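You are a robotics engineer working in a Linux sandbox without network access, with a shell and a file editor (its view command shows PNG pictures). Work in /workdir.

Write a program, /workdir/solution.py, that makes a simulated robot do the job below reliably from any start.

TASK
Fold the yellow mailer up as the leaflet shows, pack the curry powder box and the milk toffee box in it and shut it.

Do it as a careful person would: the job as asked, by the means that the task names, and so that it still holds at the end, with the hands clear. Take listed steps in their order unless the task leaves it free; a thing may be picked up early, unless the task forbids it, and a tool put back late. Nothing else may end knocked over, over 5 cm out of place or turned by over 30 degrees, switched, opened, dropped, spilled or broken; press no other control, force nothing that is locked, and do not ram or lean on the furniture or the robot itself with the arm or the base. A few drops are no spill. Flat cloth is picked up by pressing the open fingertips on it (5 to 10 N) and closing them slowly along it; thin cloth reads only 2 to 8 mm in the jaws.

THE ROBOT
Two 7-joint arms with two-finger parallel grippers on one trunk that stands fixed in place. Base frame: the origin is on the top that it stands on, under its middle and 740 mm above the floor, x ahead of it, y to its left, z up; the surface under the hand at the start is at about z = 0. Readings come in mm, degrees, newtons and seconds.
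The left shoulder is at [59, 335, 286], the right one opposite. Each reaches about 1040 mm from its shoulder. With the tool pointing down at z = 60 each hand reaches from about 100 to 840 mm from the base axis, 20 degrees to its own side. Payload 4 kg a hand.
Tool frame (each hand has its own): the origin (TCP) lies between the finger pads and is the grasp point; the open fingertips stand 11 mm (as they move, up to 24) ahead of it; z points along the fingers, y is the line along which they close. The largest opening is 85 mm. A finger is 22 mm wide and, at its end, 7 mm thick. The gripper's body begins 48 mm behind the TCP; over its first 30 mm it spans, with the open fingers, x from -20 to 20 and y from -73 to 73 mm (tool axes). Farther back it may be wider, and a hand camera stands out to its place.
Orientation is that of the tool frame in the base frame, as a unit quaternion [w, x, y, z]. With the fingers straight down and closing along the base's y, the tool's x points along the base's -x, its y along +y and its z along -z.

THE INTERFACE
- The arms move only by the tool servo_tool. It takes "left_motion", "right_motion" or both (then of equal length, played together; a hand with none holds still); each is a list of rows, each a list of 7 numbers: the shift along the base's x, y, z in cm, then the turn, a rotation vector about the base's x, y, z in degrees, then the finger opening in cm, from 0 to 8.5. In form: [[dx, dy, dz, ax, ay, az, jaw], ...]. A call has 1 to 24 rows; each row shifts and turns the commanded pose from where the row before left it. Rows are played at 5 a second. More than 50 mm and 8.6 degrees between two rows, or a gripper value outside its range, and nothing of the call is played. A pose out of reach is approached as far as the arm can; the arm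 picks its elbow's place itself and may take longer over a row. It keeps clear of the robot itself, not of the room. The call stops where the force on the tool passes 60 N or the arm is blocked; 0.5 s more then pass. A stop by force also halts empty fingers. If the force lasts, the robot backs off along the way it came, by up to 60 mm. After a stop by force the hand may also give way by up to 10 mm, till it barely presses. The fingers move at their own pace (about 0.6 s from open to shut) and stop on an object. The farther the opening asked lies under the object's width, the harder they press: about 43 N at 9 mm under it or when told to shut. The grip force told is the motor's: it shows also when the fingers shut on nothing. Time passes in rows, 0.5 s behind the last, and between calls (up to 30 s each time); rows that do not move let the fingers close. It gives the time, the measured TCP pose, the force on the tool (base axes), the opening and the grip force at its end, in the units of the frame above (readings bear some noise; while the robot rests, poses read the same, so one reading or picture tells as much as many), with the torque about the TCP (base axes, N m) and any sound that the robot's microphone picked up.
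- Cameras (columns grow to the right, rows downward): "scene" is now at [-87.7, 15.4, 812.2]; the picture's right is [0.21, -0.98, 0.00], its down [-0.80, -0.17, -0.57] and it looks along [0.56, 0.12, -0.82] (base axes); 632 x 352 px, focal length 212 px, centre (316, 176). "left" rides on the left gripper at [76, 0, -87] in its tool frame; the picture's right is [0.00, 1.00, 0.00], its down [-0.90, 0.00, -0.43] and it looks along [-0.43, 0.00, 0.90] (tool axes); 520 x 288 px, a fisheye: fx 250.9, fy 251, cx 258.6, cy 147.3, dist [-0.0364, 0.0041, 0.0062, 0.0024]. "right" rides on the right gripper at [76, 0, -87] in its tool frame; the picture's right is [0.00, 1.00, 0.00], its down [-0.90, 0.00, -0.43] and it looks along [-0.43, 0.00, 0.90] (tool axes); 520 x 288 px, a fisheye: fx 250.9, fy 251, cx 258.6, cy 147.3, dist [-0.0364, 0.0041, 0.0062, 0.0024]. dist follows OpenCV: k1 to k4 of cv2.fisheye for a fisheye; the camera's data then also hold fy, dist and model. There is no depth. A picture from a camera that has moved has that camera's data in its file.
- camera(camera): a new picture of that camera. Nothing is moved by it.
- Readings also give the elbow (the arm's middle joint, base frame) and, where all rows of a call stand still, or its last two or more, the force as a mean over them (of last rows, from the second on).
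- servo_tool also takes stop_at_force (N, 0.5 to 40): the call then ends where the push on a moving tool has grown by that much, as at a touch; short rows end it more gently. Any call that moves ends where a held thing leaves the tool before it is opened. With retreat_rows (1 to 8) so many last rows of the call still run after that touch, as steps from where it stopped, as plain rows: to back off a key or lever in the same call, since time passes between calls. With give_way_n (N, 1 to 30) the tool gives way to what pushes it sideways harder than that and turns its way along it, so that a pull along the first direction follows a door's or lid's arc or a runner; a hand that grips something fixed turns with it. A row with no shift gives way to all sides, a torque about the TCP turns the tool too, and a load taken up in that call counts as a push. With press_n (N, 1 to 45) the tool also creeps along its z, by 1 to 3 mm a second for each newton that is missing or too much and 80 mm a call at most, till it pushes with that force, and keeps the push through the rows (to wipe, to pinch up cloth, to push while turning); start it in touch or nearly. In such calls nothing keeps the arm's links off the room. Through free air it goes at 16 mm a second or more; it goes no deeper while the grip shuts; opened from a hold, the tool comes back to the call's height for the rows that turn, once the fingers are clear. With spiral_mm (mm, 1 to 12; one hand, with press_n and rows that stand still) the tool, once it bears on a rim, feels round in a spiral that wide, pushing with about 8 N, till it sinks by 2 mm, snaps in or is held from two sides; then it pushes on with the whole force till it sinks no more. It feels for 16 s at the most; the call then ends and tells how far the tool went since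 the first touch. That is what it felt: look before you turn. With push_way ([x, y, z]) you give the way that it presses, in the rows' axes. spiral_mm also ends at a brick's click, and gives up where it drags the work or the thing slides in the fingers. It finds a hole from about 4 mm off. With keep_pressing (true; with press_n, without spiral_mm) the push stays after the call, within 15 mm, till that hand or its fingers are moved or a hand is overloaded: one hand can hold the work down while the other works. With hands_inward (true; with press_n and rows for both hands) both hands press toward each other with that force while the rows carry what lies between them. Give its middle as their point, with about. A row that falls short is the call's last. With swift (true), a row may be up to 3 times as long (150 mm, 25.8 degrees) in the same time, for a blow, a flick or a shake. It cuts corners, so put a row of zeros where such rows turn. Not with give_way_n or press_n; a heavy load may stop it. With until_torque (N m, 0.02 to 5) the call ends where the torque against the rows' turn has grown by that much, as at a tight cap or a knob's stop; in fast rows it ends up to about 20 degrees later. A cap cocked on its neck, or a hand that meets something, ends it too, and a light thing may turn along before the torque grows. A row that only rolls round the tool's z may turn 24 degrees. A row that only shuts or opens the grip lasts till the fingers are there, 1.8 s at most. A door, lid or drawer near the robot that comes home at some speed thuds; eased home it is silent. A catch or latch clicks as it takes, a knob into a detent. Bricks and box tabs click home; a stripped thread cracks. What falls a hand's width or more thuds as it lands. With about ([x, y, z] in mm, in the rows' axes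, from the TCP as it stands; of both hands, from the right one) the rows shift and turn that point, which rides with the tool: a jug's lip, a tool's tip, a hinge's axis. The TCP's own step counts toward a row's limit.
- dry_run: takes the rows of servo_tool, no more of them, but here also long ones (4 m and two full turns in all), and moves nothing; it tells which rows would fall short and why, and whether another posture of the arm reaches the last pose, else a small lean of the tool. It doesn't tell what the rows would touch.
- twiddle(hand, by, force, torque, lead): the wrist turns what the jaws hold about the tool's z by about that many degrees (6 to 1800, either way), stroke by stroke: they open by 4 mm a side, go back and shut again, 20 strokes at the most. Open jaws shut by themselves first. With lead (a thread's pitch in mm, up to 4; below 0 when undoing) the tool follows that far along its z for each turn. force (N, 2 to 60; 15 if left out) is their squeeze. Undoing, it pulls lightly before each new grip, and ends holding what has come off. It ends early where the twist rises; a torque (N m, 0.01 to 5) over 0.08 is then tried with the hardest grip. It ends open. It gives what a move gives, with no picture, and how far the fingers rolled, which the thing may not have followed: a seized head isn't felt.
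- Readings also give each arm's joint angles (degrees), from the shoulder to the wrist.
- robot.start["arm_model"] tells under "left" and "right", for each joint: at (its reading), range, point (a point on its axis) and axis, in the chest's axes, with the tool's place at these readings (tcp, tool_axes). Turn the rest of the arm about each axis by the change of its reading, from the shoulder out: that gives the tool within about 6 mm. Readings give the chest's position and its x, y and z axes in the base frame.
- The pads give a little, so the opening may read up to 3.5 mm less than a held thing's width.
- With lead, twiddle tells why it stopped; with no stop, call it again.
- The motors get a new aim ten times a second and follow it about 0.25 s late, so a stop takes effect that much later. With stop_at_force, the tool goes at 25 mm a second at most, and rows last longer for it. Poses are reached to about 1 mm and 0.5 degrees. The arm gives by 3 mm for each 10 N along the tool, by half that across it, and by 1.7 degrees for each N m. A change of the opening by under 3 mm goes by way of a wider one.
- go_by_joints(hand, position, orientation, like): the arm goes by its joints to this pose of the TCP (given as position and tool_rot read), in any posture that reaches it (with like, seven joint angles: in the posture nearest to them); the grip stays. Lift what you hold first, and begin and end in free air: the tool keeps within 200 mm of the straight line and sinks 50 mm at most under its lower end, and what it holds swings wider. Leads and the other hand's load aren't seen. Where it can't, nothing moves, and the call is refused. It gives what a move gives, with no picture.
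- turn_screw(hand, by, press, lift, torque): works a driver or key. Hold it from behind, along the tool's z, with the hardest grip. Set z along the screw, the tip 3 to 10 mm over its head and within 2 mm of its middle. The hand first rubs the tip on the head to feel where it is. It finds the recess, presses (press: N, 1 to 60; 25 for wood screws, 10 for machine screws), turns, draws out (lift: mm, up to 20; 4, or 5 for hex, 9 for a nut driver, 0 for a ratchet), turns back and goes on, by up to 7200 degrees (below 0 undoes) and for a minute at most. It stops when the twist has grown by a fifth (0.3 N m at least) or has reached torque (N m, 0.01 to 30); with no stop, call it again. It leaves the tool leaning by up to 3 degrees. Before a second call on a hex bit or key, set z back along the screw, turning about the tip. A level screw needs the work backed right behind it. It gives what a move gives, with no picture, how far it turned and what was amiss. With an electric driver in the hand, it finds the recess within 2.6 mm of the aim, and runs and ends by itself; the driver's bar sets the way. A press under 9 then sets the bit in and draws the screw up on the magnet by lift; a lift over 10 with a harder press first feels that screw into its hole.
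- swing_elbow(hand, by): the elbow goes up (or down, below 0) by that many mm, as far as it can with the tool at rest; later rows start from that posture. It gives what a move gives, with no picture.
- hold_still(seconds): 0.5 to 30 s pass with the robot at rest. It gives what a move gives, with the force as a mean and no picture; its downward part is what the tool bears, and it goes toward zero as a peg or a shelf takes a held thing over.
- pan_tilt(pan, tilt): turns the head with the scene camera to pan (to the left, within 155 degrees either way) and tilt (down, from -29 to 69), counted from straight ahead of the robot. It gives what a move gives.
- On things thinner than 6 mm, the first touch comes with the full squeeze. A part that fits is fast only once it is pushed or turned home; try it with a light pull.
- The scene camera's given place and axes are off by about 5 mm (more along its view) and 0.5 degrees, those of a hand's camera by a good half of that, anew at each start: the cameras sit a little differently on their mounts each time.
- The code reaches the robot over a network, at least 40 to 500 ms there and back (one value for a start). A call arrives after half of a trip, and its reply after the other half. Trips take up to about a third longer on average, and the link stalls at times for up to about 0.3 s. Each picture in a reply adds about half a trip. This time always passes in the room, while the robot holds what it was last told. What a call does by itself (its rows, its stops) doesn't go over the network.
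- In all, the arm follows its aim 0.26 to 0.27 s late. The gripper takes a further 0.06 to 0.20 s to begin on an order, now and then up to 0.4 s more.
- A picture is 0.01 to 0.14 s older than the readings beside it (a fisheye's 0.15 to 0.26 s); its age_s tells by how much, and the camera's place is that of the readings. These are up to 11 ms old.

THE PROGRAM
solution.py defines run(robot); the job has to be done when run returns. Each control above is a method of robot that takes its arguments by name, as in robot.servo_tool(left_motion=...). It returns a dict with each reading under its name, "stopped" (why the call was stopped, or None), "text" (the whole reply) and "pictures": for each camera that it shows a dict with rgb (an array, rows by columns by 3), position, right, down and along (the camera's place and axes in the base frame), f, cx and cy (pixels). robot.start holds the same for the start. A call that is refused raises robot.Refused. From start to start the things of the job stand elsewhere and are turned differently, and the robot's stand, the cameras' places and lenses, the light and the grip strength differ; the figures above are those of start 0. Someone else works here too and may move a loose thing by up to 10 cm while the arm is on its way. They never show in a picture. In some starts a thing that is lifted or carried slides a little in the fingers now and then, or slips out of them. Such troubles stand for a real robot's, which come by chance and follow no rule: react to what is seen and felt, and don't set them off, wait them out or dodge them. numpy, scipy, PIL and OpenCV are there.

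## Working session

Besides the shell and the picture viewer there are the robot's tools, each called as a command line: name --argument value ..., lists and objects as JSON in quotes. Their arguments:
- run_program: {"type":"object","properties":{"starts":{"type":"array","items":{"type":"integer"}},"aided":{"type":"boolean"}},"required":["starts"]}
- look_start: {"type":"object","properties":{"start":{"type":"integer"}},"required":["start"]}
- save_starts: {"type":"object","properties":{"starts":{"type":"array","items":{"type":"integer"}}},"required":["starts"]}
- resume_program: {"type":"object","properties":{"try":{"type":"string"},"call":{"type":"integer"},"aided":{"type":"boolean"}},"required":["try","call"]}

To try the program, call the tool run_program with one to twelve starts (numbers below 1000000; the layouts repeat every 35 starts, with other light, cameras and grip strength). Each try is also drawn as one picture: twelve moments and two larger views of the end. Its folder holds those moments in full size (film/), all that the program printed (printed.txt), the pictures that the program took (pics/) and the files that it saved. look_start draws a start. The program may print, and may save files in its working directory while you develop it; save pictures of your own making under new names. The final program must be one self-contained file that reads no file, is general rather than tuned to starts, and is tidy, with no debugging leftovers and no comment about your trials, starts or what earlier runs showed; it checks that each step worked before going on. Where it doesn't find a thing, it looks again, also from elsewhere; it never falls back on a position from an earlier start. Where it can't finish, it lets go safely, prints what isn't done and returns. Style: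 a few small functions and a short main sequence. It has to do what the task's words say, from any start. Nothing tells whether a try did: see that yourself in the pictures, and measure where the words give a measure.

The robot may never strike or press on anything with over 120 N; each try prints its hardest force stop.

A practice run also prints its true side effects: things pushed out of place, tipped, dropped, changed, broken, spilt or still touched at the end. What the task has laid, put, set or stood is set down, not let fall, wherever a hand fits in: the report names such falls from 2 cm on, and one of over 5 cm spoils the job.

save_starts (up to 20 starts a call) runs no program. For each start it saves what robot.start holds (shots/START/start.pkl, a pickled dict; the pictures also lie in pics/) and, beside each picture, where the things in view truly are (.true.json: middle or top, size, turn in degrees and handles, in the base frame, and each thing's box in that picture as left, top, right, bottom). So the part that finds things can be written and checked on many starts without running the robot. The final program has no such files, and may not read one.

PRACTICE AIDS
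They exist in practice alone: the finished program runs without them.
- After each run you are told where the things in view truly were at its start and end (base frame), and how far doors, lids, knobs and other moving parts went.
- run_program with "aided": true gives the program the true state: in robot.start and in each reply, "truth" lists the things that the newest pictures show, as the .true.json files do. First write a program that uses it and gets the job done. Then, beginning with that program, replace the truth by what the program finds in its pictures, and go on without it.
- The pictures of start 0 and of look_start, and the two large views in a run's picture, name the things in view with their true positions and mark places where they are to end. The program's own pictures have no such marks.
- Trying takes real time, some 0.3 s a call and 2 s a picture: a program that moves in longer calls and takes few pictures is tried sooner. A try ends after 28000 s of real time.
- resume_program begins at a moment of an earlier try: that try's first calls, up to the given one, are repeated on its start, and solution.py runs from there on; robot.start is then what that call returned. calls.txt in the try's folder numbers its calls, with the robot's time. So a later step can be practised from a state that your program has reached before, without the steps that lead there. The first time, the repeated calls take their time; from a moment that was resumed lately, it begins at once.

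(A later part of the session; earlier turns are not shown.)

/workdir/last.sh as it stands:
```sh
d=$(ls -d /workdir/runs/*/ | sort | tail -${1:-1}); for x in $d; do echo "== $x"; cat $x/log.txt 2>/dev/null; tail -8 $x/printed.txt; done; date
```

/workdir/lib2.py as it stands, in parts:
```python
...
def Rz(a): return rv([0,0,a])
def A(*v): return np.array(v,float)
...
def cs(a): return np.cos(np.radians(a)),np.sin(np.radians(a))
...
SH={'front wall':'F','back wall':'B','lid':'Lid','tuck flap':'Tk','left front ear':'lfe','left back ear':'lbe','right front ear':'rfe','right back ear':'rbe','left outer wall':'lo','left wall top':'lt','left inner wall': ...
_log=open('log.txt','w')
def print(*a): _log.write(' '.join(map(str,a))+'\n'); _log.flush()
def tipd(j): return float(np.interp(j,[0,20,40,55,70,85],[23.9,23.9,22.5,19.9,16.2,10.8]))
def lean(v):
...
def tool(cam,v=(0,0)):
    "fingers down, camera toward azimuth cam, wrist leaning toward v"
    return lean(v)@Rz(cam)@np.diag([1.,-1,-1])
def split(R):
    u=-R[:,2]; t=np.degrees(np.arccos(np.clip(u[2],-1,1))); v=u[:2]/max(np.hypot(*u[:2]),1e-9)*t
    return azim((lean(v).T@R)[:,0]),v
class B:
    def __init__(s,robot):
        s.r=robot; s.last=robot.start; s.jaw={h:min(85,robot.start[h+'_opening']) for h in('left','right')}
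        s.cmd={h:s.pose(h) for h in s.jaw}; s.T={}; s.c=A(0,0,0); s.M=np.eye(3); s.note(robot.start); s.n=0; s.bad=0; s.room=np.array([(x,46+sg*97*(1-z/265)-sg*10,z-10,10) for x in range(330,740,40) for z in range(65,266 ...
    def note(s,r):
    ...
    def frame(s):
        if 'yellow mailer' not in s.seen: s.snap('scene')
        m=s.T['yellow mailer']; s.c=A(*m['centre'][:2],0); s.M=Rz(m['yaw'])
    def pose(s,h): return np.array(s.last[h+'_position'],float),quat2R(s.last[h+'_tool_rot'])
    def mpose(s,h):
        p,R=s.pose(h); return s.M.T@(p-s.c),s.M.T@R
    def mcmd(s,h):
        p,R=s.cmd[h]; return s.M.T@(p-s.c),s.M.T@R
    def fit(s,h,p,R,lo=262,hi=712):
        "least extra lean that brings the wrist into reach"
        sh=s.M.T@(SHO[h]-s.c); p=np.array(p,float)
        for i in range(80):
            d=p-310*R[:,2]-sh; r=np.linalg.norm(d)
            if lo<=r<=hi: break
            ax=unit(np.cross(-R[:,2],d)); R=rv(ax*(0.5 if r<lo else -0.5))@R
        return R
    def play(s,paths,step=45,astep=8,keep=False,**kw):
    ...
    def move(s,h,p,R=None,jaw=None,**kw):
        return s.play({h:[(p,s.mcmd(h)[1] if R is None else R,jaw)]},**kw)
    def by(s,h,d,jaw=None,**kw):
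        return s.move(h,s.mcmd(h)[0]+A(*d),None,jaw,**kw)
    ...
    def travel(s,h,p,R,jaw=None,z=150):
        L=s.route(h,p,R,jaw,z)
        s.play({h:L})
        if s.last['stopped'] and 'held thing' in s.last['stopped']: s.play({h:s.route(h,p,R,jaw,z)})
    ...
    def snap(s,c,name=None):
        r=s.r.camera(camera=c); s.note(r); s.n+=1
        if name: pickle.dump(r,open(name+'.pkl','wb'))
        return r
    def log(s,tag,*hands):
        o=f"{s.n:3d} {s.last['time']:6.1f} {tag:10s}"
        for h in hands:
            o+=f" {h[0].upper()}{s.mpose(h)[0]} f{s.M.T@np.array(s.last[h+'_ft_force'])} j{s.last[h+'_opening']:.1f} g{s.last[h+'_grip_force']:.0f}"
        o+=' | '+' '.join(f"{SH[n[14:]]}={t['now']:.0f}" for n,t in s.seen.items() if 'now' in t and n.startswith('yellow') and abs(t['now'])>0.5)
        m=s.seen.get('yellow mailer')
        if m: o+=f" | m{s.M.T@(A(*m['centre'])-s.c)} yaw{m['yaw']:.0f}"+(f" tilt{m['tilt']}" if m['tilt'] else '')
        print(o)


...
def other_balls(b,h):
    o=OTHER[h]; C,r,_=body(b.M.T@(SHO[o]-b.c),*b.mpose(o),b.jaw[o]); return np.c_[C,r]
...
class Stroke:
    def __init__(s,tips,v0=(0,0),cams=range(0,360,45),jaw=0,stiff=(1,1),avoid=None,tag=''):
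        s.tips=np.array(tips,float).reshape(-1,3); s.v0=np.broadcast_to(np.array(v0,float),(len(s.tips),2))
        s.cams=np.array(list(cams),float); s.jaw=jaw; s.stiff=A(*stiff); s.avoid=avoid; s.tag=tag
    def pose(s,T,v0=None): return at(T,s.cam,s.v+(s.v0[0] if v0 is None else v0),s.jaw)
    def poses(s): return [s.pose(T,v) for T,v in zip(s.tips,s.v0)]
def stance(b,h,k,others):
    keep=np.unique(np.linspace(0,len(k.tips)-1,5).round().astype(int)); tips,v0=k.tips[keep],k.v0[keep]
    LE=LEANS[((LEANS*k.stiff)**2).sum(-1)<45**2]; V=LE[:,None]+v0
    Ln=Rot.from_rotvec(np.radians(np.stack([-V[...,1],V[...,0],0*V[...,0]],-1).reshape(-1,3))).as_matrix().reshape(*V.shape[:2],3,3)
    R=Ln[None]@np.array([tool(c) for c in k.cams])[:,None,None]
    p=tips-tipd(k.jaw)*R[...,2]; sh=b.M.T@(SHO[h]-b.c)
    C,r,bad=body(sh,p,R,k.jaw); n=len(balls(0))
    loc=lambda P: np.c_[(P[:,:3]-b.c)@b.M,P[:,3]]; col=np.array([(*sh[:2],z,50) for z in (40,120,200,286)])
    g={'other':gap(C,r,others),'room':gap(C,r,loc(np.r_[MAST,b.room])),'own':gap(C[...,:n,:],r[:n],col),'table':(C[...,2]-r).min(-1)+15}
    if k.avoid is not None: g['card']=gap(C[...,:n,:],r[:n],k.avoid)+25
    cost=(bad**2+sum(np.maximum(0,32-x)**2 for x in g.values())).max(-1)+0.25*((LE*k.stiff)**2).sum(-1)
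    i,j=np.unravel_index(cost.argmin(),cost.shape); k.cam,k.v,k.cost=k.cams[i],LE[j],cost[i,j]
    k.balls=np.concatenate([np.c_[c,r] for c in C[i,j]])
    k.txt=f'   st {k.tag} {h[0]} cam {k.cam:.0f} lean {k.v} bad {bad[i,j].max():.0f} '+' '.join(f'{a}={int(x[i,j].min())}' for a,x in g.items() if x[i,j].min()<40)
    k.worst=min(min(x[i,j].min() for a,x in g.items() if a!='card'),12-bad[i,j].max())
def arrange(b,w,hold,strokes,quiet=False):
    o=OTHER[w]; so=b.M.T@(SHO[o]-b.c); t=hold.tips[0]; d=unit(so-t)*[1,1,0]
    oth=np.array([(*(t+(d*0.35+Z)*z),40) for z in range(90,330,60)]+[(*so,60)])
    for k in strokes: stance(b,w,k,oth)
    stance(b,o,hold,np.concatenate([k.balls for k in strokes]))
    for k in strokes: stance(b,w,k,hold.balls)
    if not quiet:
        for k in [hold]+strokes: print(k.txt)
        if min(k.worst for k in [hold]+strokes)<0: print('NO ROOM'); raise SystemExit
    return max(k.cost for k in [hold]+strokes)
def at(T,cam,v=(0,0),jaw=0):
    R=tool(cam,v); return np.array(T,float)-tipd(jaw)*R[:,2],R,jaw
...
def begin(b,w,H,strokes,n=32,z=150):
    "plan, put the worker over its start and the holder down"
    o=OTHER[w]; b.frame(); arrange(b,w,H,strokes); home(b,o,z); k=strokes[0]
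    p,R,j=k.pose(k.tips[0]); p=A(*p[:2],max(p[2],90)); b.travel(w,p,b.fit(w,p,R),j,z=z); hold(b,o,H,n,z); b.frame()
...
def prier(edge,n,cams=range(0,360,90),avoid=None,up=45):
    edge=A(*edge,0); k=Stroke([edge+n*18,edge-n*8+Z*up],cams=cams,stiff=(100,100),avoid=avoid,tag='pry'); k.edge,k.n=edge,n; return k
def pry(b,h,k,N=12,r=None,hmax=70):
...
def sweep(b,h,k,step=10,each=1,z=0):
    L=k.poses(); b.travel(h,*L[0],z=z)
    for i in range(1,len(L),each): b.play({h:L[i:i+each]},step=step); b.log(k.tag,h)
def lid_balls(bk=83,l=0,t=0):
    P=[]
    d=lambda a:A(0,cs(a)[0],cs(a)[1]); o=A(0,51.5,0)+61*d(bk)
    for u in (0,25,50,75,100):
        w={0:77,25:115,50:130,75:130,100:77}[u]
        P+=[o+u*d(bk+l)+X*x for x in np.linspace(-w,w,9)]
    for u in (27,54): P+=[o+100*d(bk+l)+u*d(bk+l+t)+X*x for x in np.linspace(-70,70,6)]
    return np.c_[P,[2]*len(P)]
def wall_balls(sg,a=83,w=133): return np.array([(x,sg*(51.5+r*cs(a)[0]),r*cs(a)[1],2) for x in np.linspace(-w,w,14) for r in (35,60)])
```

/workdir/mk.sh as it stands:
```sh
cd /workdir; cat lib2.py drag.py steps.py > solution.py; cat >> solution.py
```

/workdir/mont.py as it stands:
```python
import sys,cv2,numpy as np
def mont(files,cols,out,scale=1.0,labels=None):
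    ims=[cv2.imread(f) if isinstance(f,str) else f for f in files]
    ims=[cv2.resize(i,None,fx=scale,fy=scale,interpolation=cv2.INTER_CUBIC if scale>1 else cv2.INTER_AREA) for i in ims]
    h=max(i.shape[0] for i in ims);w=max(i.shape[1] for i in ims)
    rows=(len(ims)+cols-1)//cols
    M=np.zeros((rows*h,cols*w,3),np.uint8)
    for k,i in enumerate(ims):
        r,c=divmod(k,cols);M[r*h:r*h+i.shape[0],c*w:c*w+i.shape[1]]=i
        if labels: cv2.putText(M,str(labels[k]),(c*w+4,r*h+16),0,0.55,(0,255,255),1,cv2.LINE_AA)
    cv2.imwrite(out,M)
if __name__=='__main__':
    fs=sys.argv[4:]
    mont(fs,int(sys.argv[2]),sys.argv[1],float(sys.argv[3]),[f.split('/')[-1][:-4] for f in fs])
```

```bash
cd /workdir; ./last.sh | cut -c1-150 | grep -v " front  " | head -70
```

```text
== /workdir/runs/034_start12/
  3    7.7 grip       R[212.5 219.3  21.9] f[ 0.8 -0.4  1.1] j48.3 g36 |  | m[466. 427.   2.] yaw-174
 11   26.9 stroke166  L[126.3  -0.7  26.6] f[-4.8  1.6 10.9] j0.1 g26 |  | m[ 88.4 -10.3   2. ] yaw-172
at [ 376.  428. -172.]
 13   27.8 STATION    |  | m[0. 0. 2.] yaw-172
   st hold r cam 90 lean [ 0. 15.] bad 0 other=33
   st pry l cam 90 lean [0. 0.] bad 0 
   st front l cam 180 lean [15. -5.] bad 0 other=25
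 21   49.7 hold       R[-11.8  30.8  28.6] f[ 6.8 11.9 32.2] j0.1 g26 |  | m[-2.4 -2.7  2. ] yaw-172
 24   53.5 touch      L[  28.6 -130.8   24. ] f[-0.9 -0.6  1.9] j0.1 g29 |  | m[0. 0. 2.] yaw-172
 28   57.7 edge       L[  29.2 -123.3   24.5] f[ -0.1 -15.3  -0.6] j0.1 g26 |  | m[-0.1 -1.   2. ] yaw-172
 35   64.2 pry        L[  28.4 -105.8   64.2] f[ 0.7 -9.1  3.5] j0.1 g26 | F=46 | m[-1.   0.1  2. ] yaw-172
 36   65.1 rel        L[  29.8 -125.2   68.4] f[0.1 0.4 0.5] j0.1 g29 | F=19 | m[-1.   0.1  2. ] yaw-172
 43   78.9 rel        L[ 32.2 -46.6  96.2] f[-0.3 -0.8  0.3] j0.1 g29 | F=76 rfe=-5 lfe=-5 | m[-0.1 -1.   2. ] yaw-172
 43   78.9 FRONT      | F=76 rfe=-5 lfe=-5 | m[-0.1 -1.   2. ] yaw-172
 47   86.5 pinch      L[  0.6 -56.7  34.3] f[0.5 0.5 1.5] j2.6 g31 | F=90 lfe=-5 rfe=-5 | m[ 1.3 -5.2  2. ] yaw-172
 50   93.0 slid       L[ -0.4 -51.9 104.3] f[-0.1 -0.3  0.2] j50.0 g0 | F=74 lfe=-5 rfe=-5 | m[0. 0. 2.] yaw-110
[ 374.  401. -110.]
   elbow right 15 [158.8, -74.0, 604.3] [ 70.2  40.3  20.8 100.7 -58.4  35.4 -90.6]
   st hold r cam 45 lean [30.  0.] bad 0 other=33 card=31
   st pry l cam 90 lean [0. 0.] bad 0 
   st scoop l cam 0 lean [0. 0.] bad 0 other=38
   st pull l cam 0 lean [0. 0.] bad 0 
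 57  111.6 hold       R[60.4  6.3 26.3] f[12.3 -2.1 31.4] j0.1 g28 | rfe=-5 F=74 lfe=-5 | m[-5.4  0.2  2. ] yaw-110
 60  116.3 touch      L[  1.9 284.3  24. ] f[ 0.2 -0.2  3.5] j0.0 g26 | rfe=-5 F=74 lfe=-5 | m[0. 0. 2.] yaw-110
 64  120.2 edge       L[ -0.3 276.9  24. ] f[-1.5 10.1  0. ] j0.0 g26 | rfe=-5 F=74 lfe=-5 | m[-0.9 -0.3  2. ] yaw-110
 79  133.9 pry        L[  0.9 248.2 110.5] f[-1.  10.5  4.6] j0.0 g26 | Tk=11 rfe=-5 F=74 Lid=31 lfe=-5 | m[-2.5 -2.   2. ] yaw-110
 80  135.6 rel        L[  1.7 268.4 115.1] f[0.7 0.1 0. ] j0.0 g26 | rfe=-5 F=74 Tk=1 Lid=8 lfe=-5 | m[-2.5 -2.   2. ] yaw-110
 82  142.8 scoop      L[ -0.2 172.3 130.6] f[ 0.8  1.4 -0.7] j50.9 g1 | Tk=6 rfe=-5 Lid=35 F=74 B=15 lfe=-5 | m[0. 0. 2.] yaw-110
 83  144.3 pinch      L[ -1.  183.  125.7] f[ 0.6 -1.3 -0.5] j3.0 g31 | Tk=11 rfe=-5 Lid=38 F=74 B=15 lfe=-5 | m[0. 0. 2.] yaw-110
 94  157.6 pull97 169 L[ -0.7  52.3 194.1] f[  0.5   2.6 -13. ] j3.4 g30 | Tk=-11 ro=2 rfe=-5 Lid=10 B=85 F=74 | m[-3.5  0.9  3. ] yaw-109 tilt1
 96  160.8 rel        L[ -0.1  69.8 239.5] f[-0.8  0.   0.2] j29.9 g0 | ro=1 rfe=-5 F=74 B=36 Lid=15 Tk=1 lfe=-5 | m[-3.5  0.9  2. ] yaw-109
 96  160.8 PULLED     | ro=1 rfe=-5 F=74 B=36 Lid=15 Tk=1 lfe=-5 | m[-3.5  0.9  2. ] yaw-109
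   st hold r cam 180 lean [5. 0.] bad 0 other=30 card=32
   st back l cam 180 lean [0. 0.] bad 0 other=30
102  179.0 hold       R[131.9 -10.2  28.2] f[14.2 -0.6 31.9] j0.1 g26 | rt=1 rfe=-5 F=74 Tk=1 B=35 Lid=15 lfe=-5 | m[-1.6  1.6  2. ] yaw-109
104  183.5 back       L[ 36.8 284.9 125. ] f[-0.1 -1.   0.3] j0.0 g29 | rt=1 rfe=-5 Tk=1 F=74 B=35 Lid=15 lfe=-5 | m[0. 0. 2.] yaw-109
105  186.2 back       L[ 36.6 258.1  36.9] f[-0.   0.1 -0.1] j0.0 g29 | rt=1 rfe=-5 Tk=1 Lid=15 F=74 B=35 | m[-0.9 -0.3  2. ] yaw-109
106  189.4 back       L[ 36.2 147.9  37.6] f[-0.   0.4 -0.2] j0.0 g28 | rt=1 rfe=-5 Lid=18 B=51 Tk=1 F=74 | m[-0.9 -0.3  2. ] yaw-109
107  190.7 back       L[ 36.4 122.9  43.1] f[ 0.7  0.4 -0.6] j0.0 g29 | rt=1 rfe=-5 B=61 Lid=20 F=74 Tk=1 | m[-0.9 -0.3  2. ] yaw-109
108  192.2 back       L[36.5 93.1 59.3] f[ 0.1  0.3 -0.3] j0.0 g29 | rt=1 B=73 rfe=-5 Lid=22 Tk=1 F=74 | m[-0.9 -0.3  2. ] yaw-109
109  193.3 back       L[35.3 83.2 66.5] f[ 0.6  0.7 -1.4] j0.0 g29 | rt=1 B=76 rfe=-5 Lid=22 Tk=1 F=74 | m[-0.9 -0.3  2. ] yaw-109
110  194.4 back       L[35.1 67.8 72.6] f[-0.5  3.  -0.6] j0.0 g29 | ro=3 rt=1 B=90 rfe=-5 Lid=17 Tk=1 F=74 | m[-2.2 -2.9  6. ] yaw-108 tilt3
111  195.7 back       L[35.  46.5 74.7] f[ 0.2  3.4 -0.4] j0.0 g29 | ro=2 rt=1 rfe=-5 B=108 Lid=17 F=74 Tk=1 | m[-2.2 -2.9  4. ] yaw-108 tilt2
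112  196.8 back       L[35.1 35.3 70.7] f[-1.6  3.4 -0.6] j0.0 g29 | rt=1 rfe=-5 B=119 Lid=16 F=74 Tk=1 | m[-3.1 -3.2  2. ] yaw-108
113  197.7 back       L[35.1 28.  66.5] f[-1.3  2.3 -0.2] j0.0 g29 | rt=1 B=127 rfe=-5 Lid=16 F=74 Tk=1 | m[-3.1 -3.2  2. ] yaw-108
114  198.6 back       L[35.6 22.8 62.8] f[-0.1  2.6  0.1] j0.0 g29 | rt=1 B=134 rfe=-5 Lid=16 F=74 Tk=1 | m[-3.1 -3.2  2. ] yaw-108
115  199.5 back       L[35.7 20.1 60.6] f[0.5 3.5 5.7] j0.0 g29 | rt=1 rbe=-3 B=137 rfe=-5 Lid=16 F=74 Tk=1 lbe=-2 | m[-3.1 -3.2  2. ] yaw-108
117  202.1 rel        L[ 34.6 148.8  83.7] f[ 0.1 -0.4 -1.5] j0.0 g29 | rt=1 rfe=-5 rbe=-1 Lid=16 B=69 Tk=1 F=74 lbe=-1 | m[-3.1 -3.2  2. ] yaw-108
117  202.1 BACK       | rt=1 rfe=-5 rbe=-1 Lid=16 B=69 Tk=1 F=74 lbe=-1 | m[-3.1 -3.2  2. ] yaw-108
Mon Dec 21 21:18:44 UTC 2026
```

```bash
cd /workdir; python - <<'EOF'
s=open('lib2.py').read()
s=s.replace("avoid=None,tag=''):\n        s.tips","avoid=None,tag='',dc=0):\n        s.tips")
s=s.replace("s.avoid=avoid; s.tag=tag","s.avoid=avoid; s.tag=tag; s.dc=np.broadcast_to(np.array(dc,float),len(s.tips))")
s=s.replace("""    def pose(s,T,v0=None): return at(T,s.cam,s.v+(s.v0[0] if v0 is None else v0),s.jaw)
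    def poses(s): return [s.pose(T,v) for T,v in zip(s.tips,s.v0)]""","""    def pose(s,T,i=0,jaw=None): return at(T,s.cam+s.dc[i],s.v+s.v0[i],s.jaw if jaw is None else jaw)
    def poses(s): return [s.pose(T,i) for i,T in enumerate(s.tips)]""")
s=s.replace("R=Ln[None]@np.array([tool(c) for c in k.cams])[:,None,None]","R=Ln[None]@np.array([[tool(c+d) for d in k.dc[keep]] for c in k.cams])[:,None]")
s=s.replace("""    for i in range(1,len(L),each): b.play({h:L[i:i+each]},step=step); b.log(k.tag,h)""","""    for i in range(1,len(L),each): b.play({h:L[i:i+each]},step=step); b.log(k.tag,h)
def lift(b,h,z):
    p,R=b.mcmd(h); p=A(*p[:2],max(z,p[2])); b.move(h,p,b.fit(h,p,R))""")
s=s.replace("""o+=' | '+' '.join(f"{SH[n[14:]]}={t['now']:.0f}" for n,t in s.seen.items() if 'now' in t and n.startswith('yellow') and abs(t['now'])>0.5)""",
"""o+=' |'
        for n,t in s.seen.items():
            if 'now' in t and n.startswith('yellow') and abs(t['now']-s.shown.get(n,0))>1.5: s.shown[n]=t['now']; o+=f" {SH[n[14:]]}={t['now']:.0f}\"""")
s=s.replace("s.T={}; s.c","s.T={}; s.shown={}; s.c")
s=s.replace("""if m: o+=f" | m{s.M.T@(A(*m['centre'])-s.c)} yaw{m['yaw']:.0f}"+""","""if m and (np.abs(A(*m['centre'])-s.c-2*Z).max()>1.9 or m['tilt']): o+=f" | m{s.M.T@(A(*m['centre'])-s.c)} yaw{m['yaw']:.0f}"+""")
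s=s.replace("""{s.mpose(h)[0]} f{s.M.T@np.array(s.last[h+'_ft_force'])} j{s.last[h+'_opening']:.1f} g{s.last[h+'_grip_force']:.0f}\"""","""{(s.mpose(h)[0]+tipd(s.jaw[h])*s.mpose(h)[1][:,2]).round().astype(int)} f{(s.M.T@np.array(s.last[h+'_ft_force'])).round().astype(int)}"+(f" j{s.last[h+'_opening']:.1f}" if s.last[h+'_opening']>0.5 else '')""")
s=s.replace("""o=f"{s.n:3d} {s.last['time']:6.1f} {tag:10s}\"""","""o=f"{s.n} {tag}\"""")
s=s.replace("def print(*a): _log.write(' '.join(map(str,a))+'\\n')","def print(*a): _log.write(' '.join(' '.join(map(str,a)).split()).replace('[ ','[')+'\\n')")
open('lib2.py','w').write(s)
EOF
cat >> steps.py <<'EOF'
def ear_strokes(s):
    lid=np.r_[lid_balls(70,16)]; m=A(s,1,1); c=0 if s>0 else 180
    F=Stroke(A((116,-100,15),(116,-65,15),(112,-42,14),(92,-28,12),(70,-32,10),(60,-42,10),(57,-47,10))*m,v0=[(0,0)]*4+[(0,10)]*3,cams=(270,),stiff=(1,2),avoid=lid,tag='earF')
    K=Stroke(A((120,115,15),(116,90,15),(116,65,15),(112,42,14),(92,28,12),(70,32,10),(60,42,10),(57,47,10))*m,v0=A((35,0),(35,0),(35,-5),(25,-25),(5,-25),(0,-20),(0,-20),(0,-20))*m[:2],
             cams=(c,),dc=A(0,0,0,-30,-70,-90,-90,-90)*s,stiff=(1.5,2),avoid=lid,tag='earB')
    return F,K
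def holder(s): return Stroke([-s*55,0,3],avoid=np.r_[lid_balls(70,16),wall_balls(-1,75)],tag='hold')
def ears(b,w,s):
    F,K=ear_strokes(s); begin(b,w,holder(s),[F,K],n=16,z=250)
    sweep(b,w,F,each=2); b.by(w,[0,25,0]); b.by(w,[0,0,70]); b.log('rel',w)
    b.travel(w,*K.pose(A(s*215,-20,100)),z=110); b.travel(w,*K.pose(A(s*215,115,70)),z=0)
    L=K.poses(); b.play({w:L[:1]})
    for i in range(1,len(L)): b.play({w:L[i:i+1]},step=10); b.log(K.tag,w)
    b.by(w,[0,-25,0]); b.by(w,[0,-15,70]); b.log('rel',w)
def side_strokes(s):
    lid=lid_balls(75,12); m=A(s,1,1)
    P=prier((s*215,-25),s*X,cams=(0,180),up=60,avoid=lid)
    xz=lambda o,r,a,off=8:A(o[0]+r*cs(a)[0]+off*cs(a)[1],-5,o[1]+r*cs(a)[1]-off*cs(a)[0]*(a<90))
    T=[A(235,-5,6),A(205,-5,7)]+[xz((88.3,1.5),105,a) for a in (20,35,50,65,80,90)]+[A(80,-5,102),A(62,-5,93),A(50,-5,80),A(46,-5,68)]
    S=Stroke(np.array(T)*m,v0=[(s*20,0)]*5+[(s*10,0)]*3+[(0,0)]*4,cams=(270,),stiff=(1.5,2),avoid=lid,tag='roll')
    return P,S
def side(b,w,s,new=True):
    P,S=side_strokes(s)
    if new: begin(b,w,holder(s),[P,S],z=250)
    else:
        b.frame()
        for k in (P,S): stance(b,w,k,other_balls(b,w)); print(k.txt)
        p,R,j=P.pose(P.tips[0]); b.travel(w,A(*p[:2],90),R,0,z=100)
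    pry(b,w,P,N=9,hmax=70); b.frame(); sweep(b,w,S,each=2)
    die=lambda x,z,j: S.pose(A(s*x,-5,z),-1,j)
    b.play({w:[die(46+j/2,68,j) for j in (12,24,36,46)]+[die(70,68,46)]}); b.log('open',w)
    for z in (55,40,22): b.play({w:[die(72,z,46)]},step=8); b.log('down',w)
    for J in ((38,30),(22,14),(9,),(0,0,0)):
        b.play({w:[die(min(85.3,94-j/2),22,j) for j in J]}); b.log('shut',w)
    b.play({w:[die(85.3,22,30)]*2}); b.log('open',w); b.by(w,Z*70); b.log('SIDE',w)
EOF
./mk.sh <<'EOF'
def run(robot):
    b=B(robot); b.jaw={'left':0,'right':0}; b.snap('scene'); b.frame(); b.log('START')
    b.play({'left':[(*b.mcmd('left'),0)]}); b.by('left',[0,30,170]); b.by('right',[0,0,60])
    ears(b,'right',1); ears(b,'left',-1); side(b,'left',-1)
EOF
```

```text
(no output)
```

resume_program --try "034_start12" --call 117 --aided true

```text
start 12: the program ran to its end; ended at 201 s after 4 calls; force stops 0; side effects: none; picture: runs/035_start12/film.png
truly, at the start (base frame, mm): yellow mailer middle [466.0, 427.0, 2.0], turned -174.0 degrees; curry powder box middle [843.0, 416.0, 9.0], turned 21.0 degrees; yellow mailer inside top [466.0, 423.0, 3.0], turned -174.0 degrees; milk toffee box middle [213.0, 219.0, 9.0], turned -95.0 degrees; leaflet middle [530.0, 46.0, 133.0], turned 180.0 degrees; yellow mailer front wall middle [457.0, 509.0, 2.0], turned to 0.0 degrees (shut 90.0, open 0.0); yellow mailer right front ear middle [350.0, 496.0, 2.0], turned to -0.0 degrees (shut 90.0, open 0.0); yellow mailer right outer wall middle [348.0, 414.0, 2.0], turned to -0.0 degrees (shut 90.0, open 0.0); yellow mailer right wall top middle [314.0, 411.0, 2.0], turned to -0.0 degrees (shut 90.0, open 0.0); yellow mailer back wall middle [475.0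, 346.0, 2.0], turned to -0.0 degrees (shut 90.0, open 0.0); yellow mailer right back ear middle [368.0, 336.0, 2.0], turned to 0.0 degrees (shut 90.0, open 0.0); yellow mailer right inner wall middle [281.0, 407.0, 2.0], turned to -0.0 degrees (shut 90.0, open 0.0); yellow mailer left front ear middle [564.0, 519.0, 2.0], turned to -0.0 degrees (shut 90.0, open 0.0); yellow mailer left outer wall middle [584.0, 440.0, 2.0], turned to -0.0 degrees (shut 90.0, open 0.0); yellow mailer left back ear middle [581.0, 359.0, 2.0], turned to 0.0 degrees (shut 90.0, open 0.0); yellow mailer left wall top middle [618.0, 444.0, 2.0], turned to -0.0 degrees (shut 90.0, open 0.0)
truly, at the end (base frame, mm): yellow mailer middle [377.0, 416.0, 2.0], turned -108.0 degrees; curry powder box middle [843.0, 416.0, 9.0], turned 21.0 degrees; yellow mailer inside top [380.0, 415.0, 3.0], turned -108.0 degrees; milk toffee box middle [199.0, -59.0, 9.0], turned -95.0 degrees; yellow mailer right wall top middle [331.0, 270.0, 2.0], turned to 1.2 degrees (shut 90.0, open 0.0); yellow mailer right outer wall middle [341.0, 302.0, 2.0], turned to -0.0 degrees (shut 90.0, open 0.0); yellow mailer right front ear middle [285.0, 332.0, 29.0], turned to -6.2 degrees (shut 90.0, open 0.0); yellow mailer right inner wall middle [321.0, 239.0, 2.0], turned to -0.1 degrees (shut 90.0, open 0.0); yellow mailer right back ear middle [403.0, 295.0, 29.0], turned to -1.0 degrees (shut 90.0, open 0.0); yellow mailer right lid wing middle [420.0, 298.0, 108.0], turned to 0.1 degrees (shut 90.0, open 0.0); yellow mailer tuck flap middle [455.0, 391.0, 185.0], turned to 0.9 degrees (shut 90.0, open 0.0); yellow mailer front wall middle [319.0, 434.0, 31.0], turned to 74.0 degrees (shut 90.0, open 0.0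); yellow mailer back wall middle [436.0, 397.0, 30.0], turned to 69.2 degrees (shut 90.0, open 0.0); yellow mailer lid middle [450.0, 393.0, 108.0], turned to 16.8 degrees (shut 90.0, open 0.0); yellow mailer left lid wing middle [480.0, 488.0, 108.0], turned to 0.2 degrees (shut 90.0, open 0.0); yellow mailer left front ear middle [350.0, 537.0, 29.0], turned to -6.2 degrees (shut 90.0, open 0.0)
truly, parts that move: yellow mailer front wall turns from 90 (shut) to 0 (open) degrees: 0 at the start, 0 to 144.2 on the way, 74 at the end; yellow mailer right front ear turns from 90 (shut) to 0 (open) degrees: -0 at the start, -18.5 to -0 on the way, -6.2 at the end; yellow mailer right outer wall turns from 90 (shut) to 0 (open) degrees: -0 at the start, -0.1 to 2.7 on the way, -0 at the end; yellow mailer right wall top turns from 90 (shut) to 0 (open) degrees: -0 at the start, -0 to 1.2 on the way, 1.2 at the end; yellow mailer back wall turns from 90 (shut) to 0 (open) degrees: -0 at the start, -0 to 137.4 on the way, 69.2 at the end; yellow mailer right back ear turns from 90 (shut) to 0 (open) degrees: 0 at the start, -3 to 0.1 on the way, -1 at the end; yellow mailer right inner wall turns from 90 (shut) to 0 (open) degrees: -0 at the start, -0.1 to -0 on the way, -0.1 at the end; yellow mailer left front ear turns from 90 (shut) to 0 (open) degrees: -0 at the start, -18.5 to -0 on the way, -6.2 at the end
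```

```bash
cd /workdir; ./last.sh | cut -c1-150 | head -90
```

```text
== /workdir/runs/035_start12/
1 START | rfe=-6 Lid=17 B=69 F=74
st hold l cam 225 lean [0. -15.] bad 0 other=10 card=31
st earF r cam 270 lean [15. 0.] bad 0 other=29
st earB r cam 0 lean [5. -20.] bad 27 other=14 room=-4 table=23
NO ROOM
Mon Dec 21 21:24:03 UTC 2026
```

```bash
cd /workdir; python - <<'EOF'
import pickle
s=pickle.load(open('shots/12/start.pkl','rb'))
print([j['range'] for j in s['arm_model']['right']['joints']] if 'joints' in s['arm_model']['right'] else s['arm_model']['right'].keys())
s=open('steps.py').read()
i=s.index("    K=Stroke(A((120,115"); j=s.index("    return F,K")
s=s[:i]+'''    K=Stroke(A((128,115,15),(124,90,15),(122,68,15),(112,42,14),(92,28,12),(70,32,10),(60,42,10),(57,47,10))*m,v0=A((25,0),(25,-5),(22,-15),(15,-20),(5,-20),(0,-20),(0,-20),(0,-20))*m[:2],
             cams=(270,),dc=A(55,55,45,20,0,0,0,0)*s,stiff=(1.5,2),avoid=lid,tag='earB')
'''+s[j:]
s=s.replace("A(s*215,-20,100)),z=110); b.travel(w,*K.pose(A(s*215,115,70))","A(s*175,-20,90)),z=100); b.travel(w,*K.pose(A(s*175,115,60))")
open('steps.py','w').write(s)
EOF
tail -4 solution.py > run.txt; ./mk.sh < run.txt
```

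```text
dict_keys(['at', 'range', 'point', 'axis', 'slides', 'tcp', 'tool_axes'])
```

resume_program --try "034_start12" --call 117 --aided true

```text
start 12: the program ran to its end; ended at 201 s after 4 calls; force stops 0; side effects: none; picture: runs/036_start12/film.png
truly, at the start (base frame, mm): yellow mailer middle [466.0, 427.0, 2.0], turned -174.0 degrees; curry powder box middle [843.0, 416.0, 9.0], turned 21.0 degrees; yellow mailer inside top [466.0, 423.0, 3.0], turned -174.0 degrees; milk toffee box middle [213.0, 219.0, 9.0], turned -95.0 degrees; leaflet middle [530.0, 46.0, 133.0], turned 180.0 degrees; yellow mailer front wall middle [457.0, 509.0, 2.0], turned to 0.0 degrees (shut 90.0, open 0.0); yellow mailer right front ear middle [350.0, 496.0, 2.0], turned to -0.0 degrees (shut 90.0, open 0.0); yellow mailer right outer wall middle [348.0, 414.0, 2.0], turned to -0.0 degrees (shut 90.0, open 0.0); yellow mailer right wall top middle [314.0, 411.0, 2.0], turned to -0.0 degrees (shut 90.0, open 0.0); yellow mailer back wall middle [475.0, 346.0, 2.0], turned to -0.0 degrees (shut 90.0, open 0.0); yellow mailer right back ear middle [368.0, 336.0, 2.0], turned to 0.0 degrees (shut 90.0, open 0.0); yellow mailer right inner wall middle [281.0, 407.0, 2.0], turned to -0.0 degrees (shut 90.0, open 0.0); yellow mailer left front ear middle [564.0, 519.0, 2.0], turned to -0.0 degrees (shut 90.0, open 0.0); yellow mailer left outer wall middle [584.0, 440.0, 2.0], turned to -0.0 degrees (shut 90.0, open 0.0); yellow mailer left back ear middle [581.0, 359.0, 2.0], turned to 0.0 degrees (shut 90.0, open 0.0); yellow mailer left wall top middle [618.0, 444.0, 2.0], turned to -0.0 degrees (shut 90.0, open 0.0)
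truly, at the end (base frame, mm): yellow mailer middle [376.0, 416.0, 2.0], turned -108.0 degrees; curry powder box middle [843.0, 416.0, 9.0], turned 21.0 degrees; yellow mailer inside top [380.0, 415.0, 3.0], turned -108.0 degrees; milk toffee box middle [199.0, -59.0, 9.0], turned -95.0 degrees; yellow mailer right wall top middle [330.0, 270.0, 2.0], turned to 1.2 degrees (shut 90.0, open 0.0); yellow mailer right outer wall middle [341.0, 302.0, 2.0], turned to 0.0 degrees (shut 90.0, open 0.0); yellow mailer right front ear middle [285.0, 332.0, 29.0], turned to -6.2 degrees (shut 90.0, open 0.0); yellow mailer right inner wall middle [320.0, 239.0, 2.0], turned to -0.1 degrees (shut 90.0, open 0.0); yellow mailer right back ear middle [404.0, 294.0, 28.0], turned to -1.0 degrees (shut 90.0, open 0.0); yellow mailer right lid wing middle [420.0, 298.0, 108.0], turned to 0.1 degrees (shut 90.0, open 0.0); yellow mailer tuck flap middle [456.0, 391.0, 185.0], turned to 0.9 degrees (shut 90.0, open 0.0); yellow mailer front wall middle [319.0, 434.0, 31.0], turned to 74.0 degrees (shut 90.0, open 0.0); yellow mailer back wall middle [436.0, 397.0, 30.0], turned to 68.8 degrees (shut 90.0, open 0.0); yellow mailer lid middle [450.0, 392.0, 108.0], turned to 16.8 degrees (shut 90.0, open 0.0); yellow mailer left lid wing middle [480.0, 487.0, 108.0], turned to 0.2 degrees (shut 90.0, open 0.0); yellow mailer left front ear middle [350.0, 537.0, 29.0], turned to -6.2 degrees (shut 90.0, open 0.0)
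truly, parts that move: yellow mailer front wall turns from 90 (shut) to 0 (open) degrees: 0 at the start, 0 to 74 on the way, 74 at the end; yellow mailer right front ear turns from 90 (shut) to 0 (open) degrees: -0 at the start, -6.2 to -0 on the way, -6.2 at the end; yellow mailer right outer wall turns from 90 (shut) to 0 (open) degrees: -0 at the start, -0.1 to -0 on the way, 0 at the end; yellow mailer right wall top turns from 90 (shut) to 0 (open) degrees: -0 at the start, -0 to 1.2 on the way, 1.2 at the end; yellow mailer back wall turns from 90 (shut) to 0 (open) degrees: -0 at the start, -0 to 69.3 on the way, 68.8 at the end; yellow mailer right back ear turns from 90 (shut) to 0 (open) degrees: 0 at the start, -1 to 0 on the way, -1 at the end; yellow mailer right inner wall turns from 90 (shut) to 0 (open) degrees: -0 at the start, -0.1 to -0 on the way, -0.1 at the end; yellow mailer left front ear turns from 90 (shut) to 0 (open) degrees: -0 at the start, -6.2 to -0 on the way, -6.2 at the end
```

```bash
cd /workdir; ./last.sh | cut -c1-150 | head -90
```

```text
== /workdir/runs/036_start12/
1 START | rfe=-6 Lid=17 B=69 F=74
st hold l cam 180 lean [-5. 0.] bad 0 other=30 card=33
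st earF r cam 270 lean [10. 0.] bad 0
st earB r cam 270 lean [5. -10.] bad 21 other=15 room=15 card=28
NO ROOM
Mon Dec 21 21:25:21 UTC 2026
```

```bash
cd /workdir; cat > off.py <<'EOF'
import sys,builtins
exec(open('lib2.py').read().replace("_log=open('log.txt','w')","_log=sys.stdout")); exec(open('drag.py').read()); exec(open('steps.py').read())
class Fake:
    def __init__(s,x,y,yaw,room=True):
        s.c=A(x,y,0); s.M=Rz(yaw); s.room=np.array([(x,46+sg*97*(1-z/265)-sg*10,z-10,10) for x in range(330,740,40) for z in range(65,266,40) for sg in(-1,1)],float)[:None if room else 0]
EOF
python - <<'EOF'
exec(open('off.py').read())
s=pickle.load(open('shots/12/start.pkl','rb')); print(s['arm_model']['right']['range'])
t=time.time()
for q in [(377,416,-108),(360,385,-108),(340,380,-100),(340,380,-120),(360,400,-125),(400,380,-115)]:
    b=Fake(*q); o=[]
    for w,s in (('right',1),('left',-1)):
        K=[*ear_strokes(s),*side_strokes(s)]; H=holder(s); arrange(b,w,H,K,True); o+=[f'{k.tag}:{k.cost:.0f}/{k.worst:.0f}' for k in [H]+K]
    print(q,*o)
print(time.time()-t)
EOF
```

```text
[[-175.0, 175.0], [-126.0, 126.0], [-175.0, 175.0], [2.0, 145.0], [-175.0, 175.0], [-117.0, 117.0], [-175.0, 175.0]]
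(377, 416, -108) hold:8/12 earF:25/12 earB:566/-9 pry:0/12 roll:187/2 hold:74/12 earF:0/12 earB:56/12 pry:0/12 roll:0/12
(360, 385, -108) hold:303/12 earF:55/12 earB:806/-3 pry:0/12 roll:88/12 hold:74/12 earF:0/12 earB:56/12 pry:0/12 roll:0/12
(340, 380, -100) hold:335/12 earF:57/12 earB:760/-5 pry:81/12 roll:253/12 hold:74/12 earF:3/10 earB:56/12 pry:0/12 roll:5/10
(340, 380, -120) hold:830/10 earF:100/12 earB:614/9 pry:0/12 roll:17/12 hold:74/12 earF:0/12 earB:56/12 pry:0/12 roll:0/12
(360, 400, -125) hold:347/12 earF:131/12 earB:549/-11 pry:0/12 roll:56/12 hold:110/10 earF:0/12 earB:56/12 pry:0/12 roll:0/12
(400, 380, -115) hold:19/12 earF:9/12 earB:1284/-20 pry:0/12 roll:128/12 hold:74/12 earF:0/12 earB:56/12 pry:0/12 roll:0/12
12.815067529678345
```

```bash
cd /workdir; sed -i "s/for k in \[hold\]+strokes)<0: print('NO ROOM')/for k in [hold]+strokes)<-11: print('NO ROOM')/" lib2.py; ./mk.sh < run.txt
```

```text
(no output)
```

resume_program --try "034_start12" --call 117 --aided true

```text
start 12: the program ran to its end; ended at 256 s after 32 calls; force stops 0; side effects: none; picture: runs/037_start12/film.png
truly, at the start (base frame, mm): yellow mailer middle [466.0, 427.0, 2.0], turned -174.0 degrees; curry powder box middle [843.0, 416.0, 9.0], turned 21.0 degrees; yellow mailer inside top [466.0, 423.0, 3.0], turned -174.0 degrees; milk toffee box middle [213.0, 219.0, 9.0], turned -95.0 degrees; leaflet middle [530.0, 46.0, 133.0], turned 180.0 degrees; yellow mailer front wall middle [457.0, 509.0, 2.0], turned to 0.0 degrees (shut 90.0, open 0.0); yellow mailer right front ear middle [350.0, 496.0, 2.0], turned to -0.0 degrees (shut 90.0, open 0.0); yellow mailer right outer wall middle [348.0, 414.0, 2.0], turned to -0.0 degrees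 (shut 90.0, open 0.0); yellow mailer right wall top middle [314.0, 411.0, 2.0], turned to -0.0 degrees (shut 90.0, open 0.0); yellow mailer back wall middle [475.0, 346.0, 2.0], turned to -0.0 degrees (shut 90.0, open 0.0); yellow mailer right back ear middle [368.0, 336.0, 2.0], turned to 0.0 degrees (shut 90.0, open 0.0); yellow mailer right inner wall middle [281.0, 407.0, 2.0], turned to -0.0 degrees (shut 90.0, open 0.0); yellow mailer left front ear middle [564.0, 519.0, 2.0], turned to -0.0 degrees (shut 90.0, open 0.0); yellow mailer left outer wall middle [584.0, 440.0, 2.0], turned to -0.0 degrees (shut 90.0, open 0.0); yellow mailer left back ear middle [581.0, 359.0, 2.0], turned to 0.0 degrees (shut 90.0, open 0.0); yellow mailer left wall top middle [618.0, 444.0, 2.0], turned to -0.0 degrees (shut 90.0, open 0.0)
truly, at the end (base frame, mm): yellow mailer middle [396.0, 448.0, 2.0], turned -108.0 degrees; curry powder box middle [843.0, 416.0, 9.0], turned 21.0 degrees; yellow mailer inside top [400.0, 447.0, 3.0], turned -108.0 degrees; milk toffee box middle [199.0, -59.0, 9.0], turned -95.0 degrees; yellow mailer right front ear middle [322.0, 367.0, 34.0], turned to 48.3 degrees (shut 90.0, open 0.0); yellow mailer left front ear middle [370.0, 569.0, 29.0], turned to -6.2 degrees (shut 90.0, open 0.0); yellow mailer right outer wall middle [358.0, 335.0, 2.0], turned to -0.0 degrees (shut 90.0, open 0.0); yellow mailer right back ear middle [423.0, 326.0, 27.0], turned to -0.9 degrees (shut 90.0, open 0.0); yellow mailer right wall top middle [348.0, 303.0, 2.0], turned to 0.7 degrees (shut 90.0, open 0.0); yellow mailer right lid wing middle [447.0, 326.0, 106.0], turned to 0.1 degrees (shut 90.0, open 0.0); yellow mailer right inner wall middle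 [337.0, 271.0, 2.0], turned to -0.1 degrees (shut 90.0, open 0.0); yellow mailer front wall middle [338.0, 467.0, 30.0], turned to 72.5 degrees (shut 90.0, open 0.0); yellow mailer back wall middle [457.0, 428.0, 29.0], turned to 63.8 degrees (shut 90.0, open 0.0); yellow mailer left outer wall middle [433.0, 561.0, 2.0], turned to 0.5 degrees (shut 90.0, open 0.0); yellow mailer lid middle [479.0, 421.0, 105.0], turned to 16.1 degrees (shut 90.0, open 0.0); yellow mailer left wall top middle [444.0, 593.0, 2.0], turned to -0.1 degrees (shut 90.0, open 0.0)
truly, parts that move: yellow mailer front wall turns from 90 (shut) to 0 (open) degrees: 0 at the start, 0 to 92.7 on the way, 72.5 at the end; yellow mailer right front ear turns from 90 (shut) to 0 (open) degrees: -0 at the start, -6.2 to 98 on the way, 48.3 at the end; yellow mailer right outer wall turns from 90 (shut) to 0 (open) degrees: -0 at the start, -0.1 to 0.1 on the way, -0 at the end; yellow mailer right wall top turns from 90 (shut) to 0 (open) degrees: -0 at the start, -0 to 1.2 on the way, 0.7 at the end; yellow mailer back wall turns from 90 (shut) to 0 (open) degrees: -0 at the start, -0 to 69.3 on the way, 63.8 at the end; yellow mailer right back ear turns from 90 (shut) to 0 (open) degrees: 0 at the start, -1 to 0 on the way, -0.9 at the end; yellow mailer right inner wall turns from 90 (shut) to 0 (open) degrees: -0 at the start, -0.1 to -0 on the way, -0.1 at the end; yellow mailer left front ear turns from 90 (shut) to 0 (open) degrees: -0 at the start, -6.2 to -0 on the way, -6.2 at the end
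```

```bash
cd /workdir; ./last.sh | cut -c1-150 | head -90
```

```text
== /workdir/runs/037_start12/
1 START | rfe=-6 Lid=17 B=69 F=74
st hold l cam 180 lean [-5. 0.] bad 0 other=30 card=33
st earF r cam 270 lean [10. 0.] bad 0
st earB r cam 270 lean [5. -10.] bad 21 other=16 room=15 card=28
10 hold L[-53 -2 3] f[2 -3 15] | lfe=-6
12 earF R[112 -43 16] f[1 -3 0] | rfe=30 F=90 B=68 | m[-1.2 3.8 2. ] yaw-105
13 earF R[73 -30 17] f[17 -2 11] | rfe=90 F=93 B=65 | m[-26.8 11.3 2. ] yaw-104
14 earF R[59 -40 17] f[13 4 10] | rfe=98 F=90 | m[-37.3 7.9 2. ] yaw-108
16 rel R[56 -21 82] f[1 1 0] | F=73 rfe=51 | m[-37.3 7.9 2. ] yaw-108
20 earB R[123 90 16] f[0 0 0] | | m[-37.3 7.9 2. ] yaw-108
21 earB R[120 68 16] f[-1 0 1] | | m[-37.3 7.9 2. ] yaw-108
22 earB R[111 42 14] f[0 0 -1] | | m[-37.3 7.9 2. ] yaw-108
23 earB R[91 29 12] f[0 -1 0] | | m[-37.3 7.9 2. ] yaw-108
24 earB R[69 33 10] f[0 0 0] | | m[-37.3 7.9 2. ] yaw-108
25 earB R[60 42 10] f[0 -1 0] | | m[-37.3 7.9 2. ] yaw-108
26 earB R[57 47 10] f[-1 0 1] | | m[-37.3 7.9 2. ] yaw-108
>> right hand out of reach, approached as far as the arm can: row 1 (row 1: the arm would meet the other arm; short by 6.0 mm and 0.0 degrees)
28 rel R[55 16 39] f[0 -1 -1] | rfe=48 | m[-36.3 8.2 2. ] yaw-108
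st hold r cam 45 lean [15. -5.] bad 2 other=35 card=28
st earF l cam 270 lean [0. 0.] bad 0
st earB l cam 270 lean [-10. 0.] bad 0 other=35 card=31
>> right hand out of reach, approached as far as the arm can: row 1 (row 1: the arm would meet the other arm; short by 38.0 mm and 2.0 degrees)
>> right hand out of reach, approached as far as the arm can: row 1 (row 1: the arm would meet the other arm; short by 24.0 mm and 1.0 degrees)
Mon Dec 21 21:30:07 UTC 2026
```

```bash
cd /workdir; ls runs/037_start12/pics | grep png | tr '\n' ' ' | cut -c1-700; ls runs/037_start12/film
```

```text
146_scene.png 
00_195s.png
01_197s.png
02_197s.png
03_210s.png
04_210s.png
05_222s.png
06_222s.png
07_234s.png
08_234s.png
09_247s.png
10_247s.png
11_256s.png
```

```bash
cd /workdir; python -c "
import cv2;print(cv2.imread('runs/037_start12/film/05_222s.png').shape)"; cut -c1-60 runs/037_start12/calls.txt | sed -n '126,134p'
```

```text
(400, 640, 3)
126 216.4 s servo_tool
127 218.2 s servo_tool
128 219.7 s servo_tool
129 221.8 s servo_tool
130 223.7 s servo_tool
131 225.0 s servo_tool
132 225.9 s servo_tool
133 227.2 s servo_tool
134 231.1 s servo_tool
```

View /workdir/runs/037_start12/film/05_222s.png

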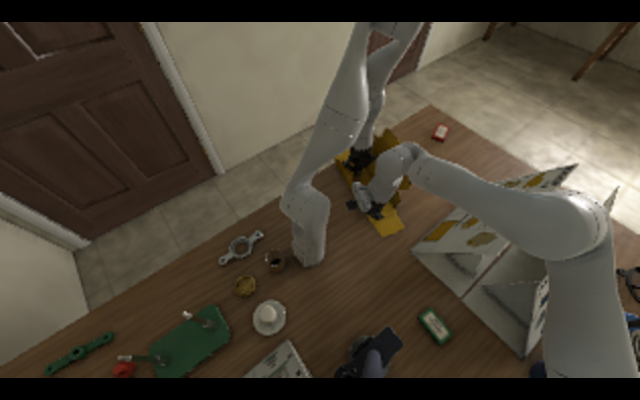

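```bash
cd /workdir; python - <<'EOF'
s=open('steps.py').read()
s=s.replace("A((116,-100,15),(116,-65,15),(112,-42,14),(92,-28,12),(70,-32,10),(60,-42,10),(57,-47,10))","A((116,-100,27),(116,-65,27),(112,-42,27),(92,-28,27),(70,-32,27),(60,-42,27),(57,-47,27))")
s=s.replace("A((128,115,15),(124,90,15),(122,68,15),(112,42,14),(92,28,12),(70,32,10),(60,42,10),(57,47,10))","A((130,115,25),(126,90,25),(122,68,25),(112,42,25),(92,28,25),(70,32,25),(60,42,25),(57,47,25))")
s=s.replace("sweep(b,w,F,each=2); b.by(w,[0,25,0]); b.by(w,[0,0,70]); b.log('rel',w)","sweep(b,w,F); b.shot(); b.by(w,[0,25,0]); b.by(w,[0,0,60]); b.log('rel',w); b.frame()")
s=s.replace("b.by(w,[0,-25,0]); b.by(w,[0,-15,70]); b.log('rel',w)","b.shot(); b.by(w,[0,-25,0]); b.by(w,[s*30,-15,60]); b.log('rel',w); b.by(w,[s*70,0,10])")
s=s.replace("begin(b,w,holder(s),[F,K],n=16,z=250)","begin(b,w,holder(s),[F,K],n=24,z=110)").replace("begin(b,w,holder(s),[P,S],z=250)","begin(b,w,holder(s),[P,S],z=110)")
open('steps.py','w').write(s)
s=open('lib2.py').read()
s=s.replace("    def log(s,tag","""    def shot(s,*cams):
        for c in cams or ('left','right'): cv2.imwrite(f's{s.n:03d}{c[0]}.png',s.snap(c)['pictures'][c]['rgb'][...,::-1])
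    def log(s,tag""")
open('lib2.py','w').write(s)
EOF
cat > run.txt <<'EOF'
def run(robot):
    b=B(robot); b.jaw={'left':0,'right':0}; b.snap('scene'); b.frame(); b.log('START')
    b.by('left',[0,30,200]); b.by('right',[0,0,60]); b.travel('left',*at([-100,-30,250],200))
    ears(b,'right',1); ears(b,'left',-1); side(b,'left',-1,False)
EOF
./mk.sh < run.txt
cat > shots.sh <<'EOF'
cd /workdir; d=$(ls -d runs/*/ | sort | tail -1); python mont.py v/a.png ${1:-3} ${2:-0.8} $(ls $d/s[0-9]*.png | sed -n "${3:-1,99}p")
EOF
chmod +x shots.sh
```

```text
(no output)
```

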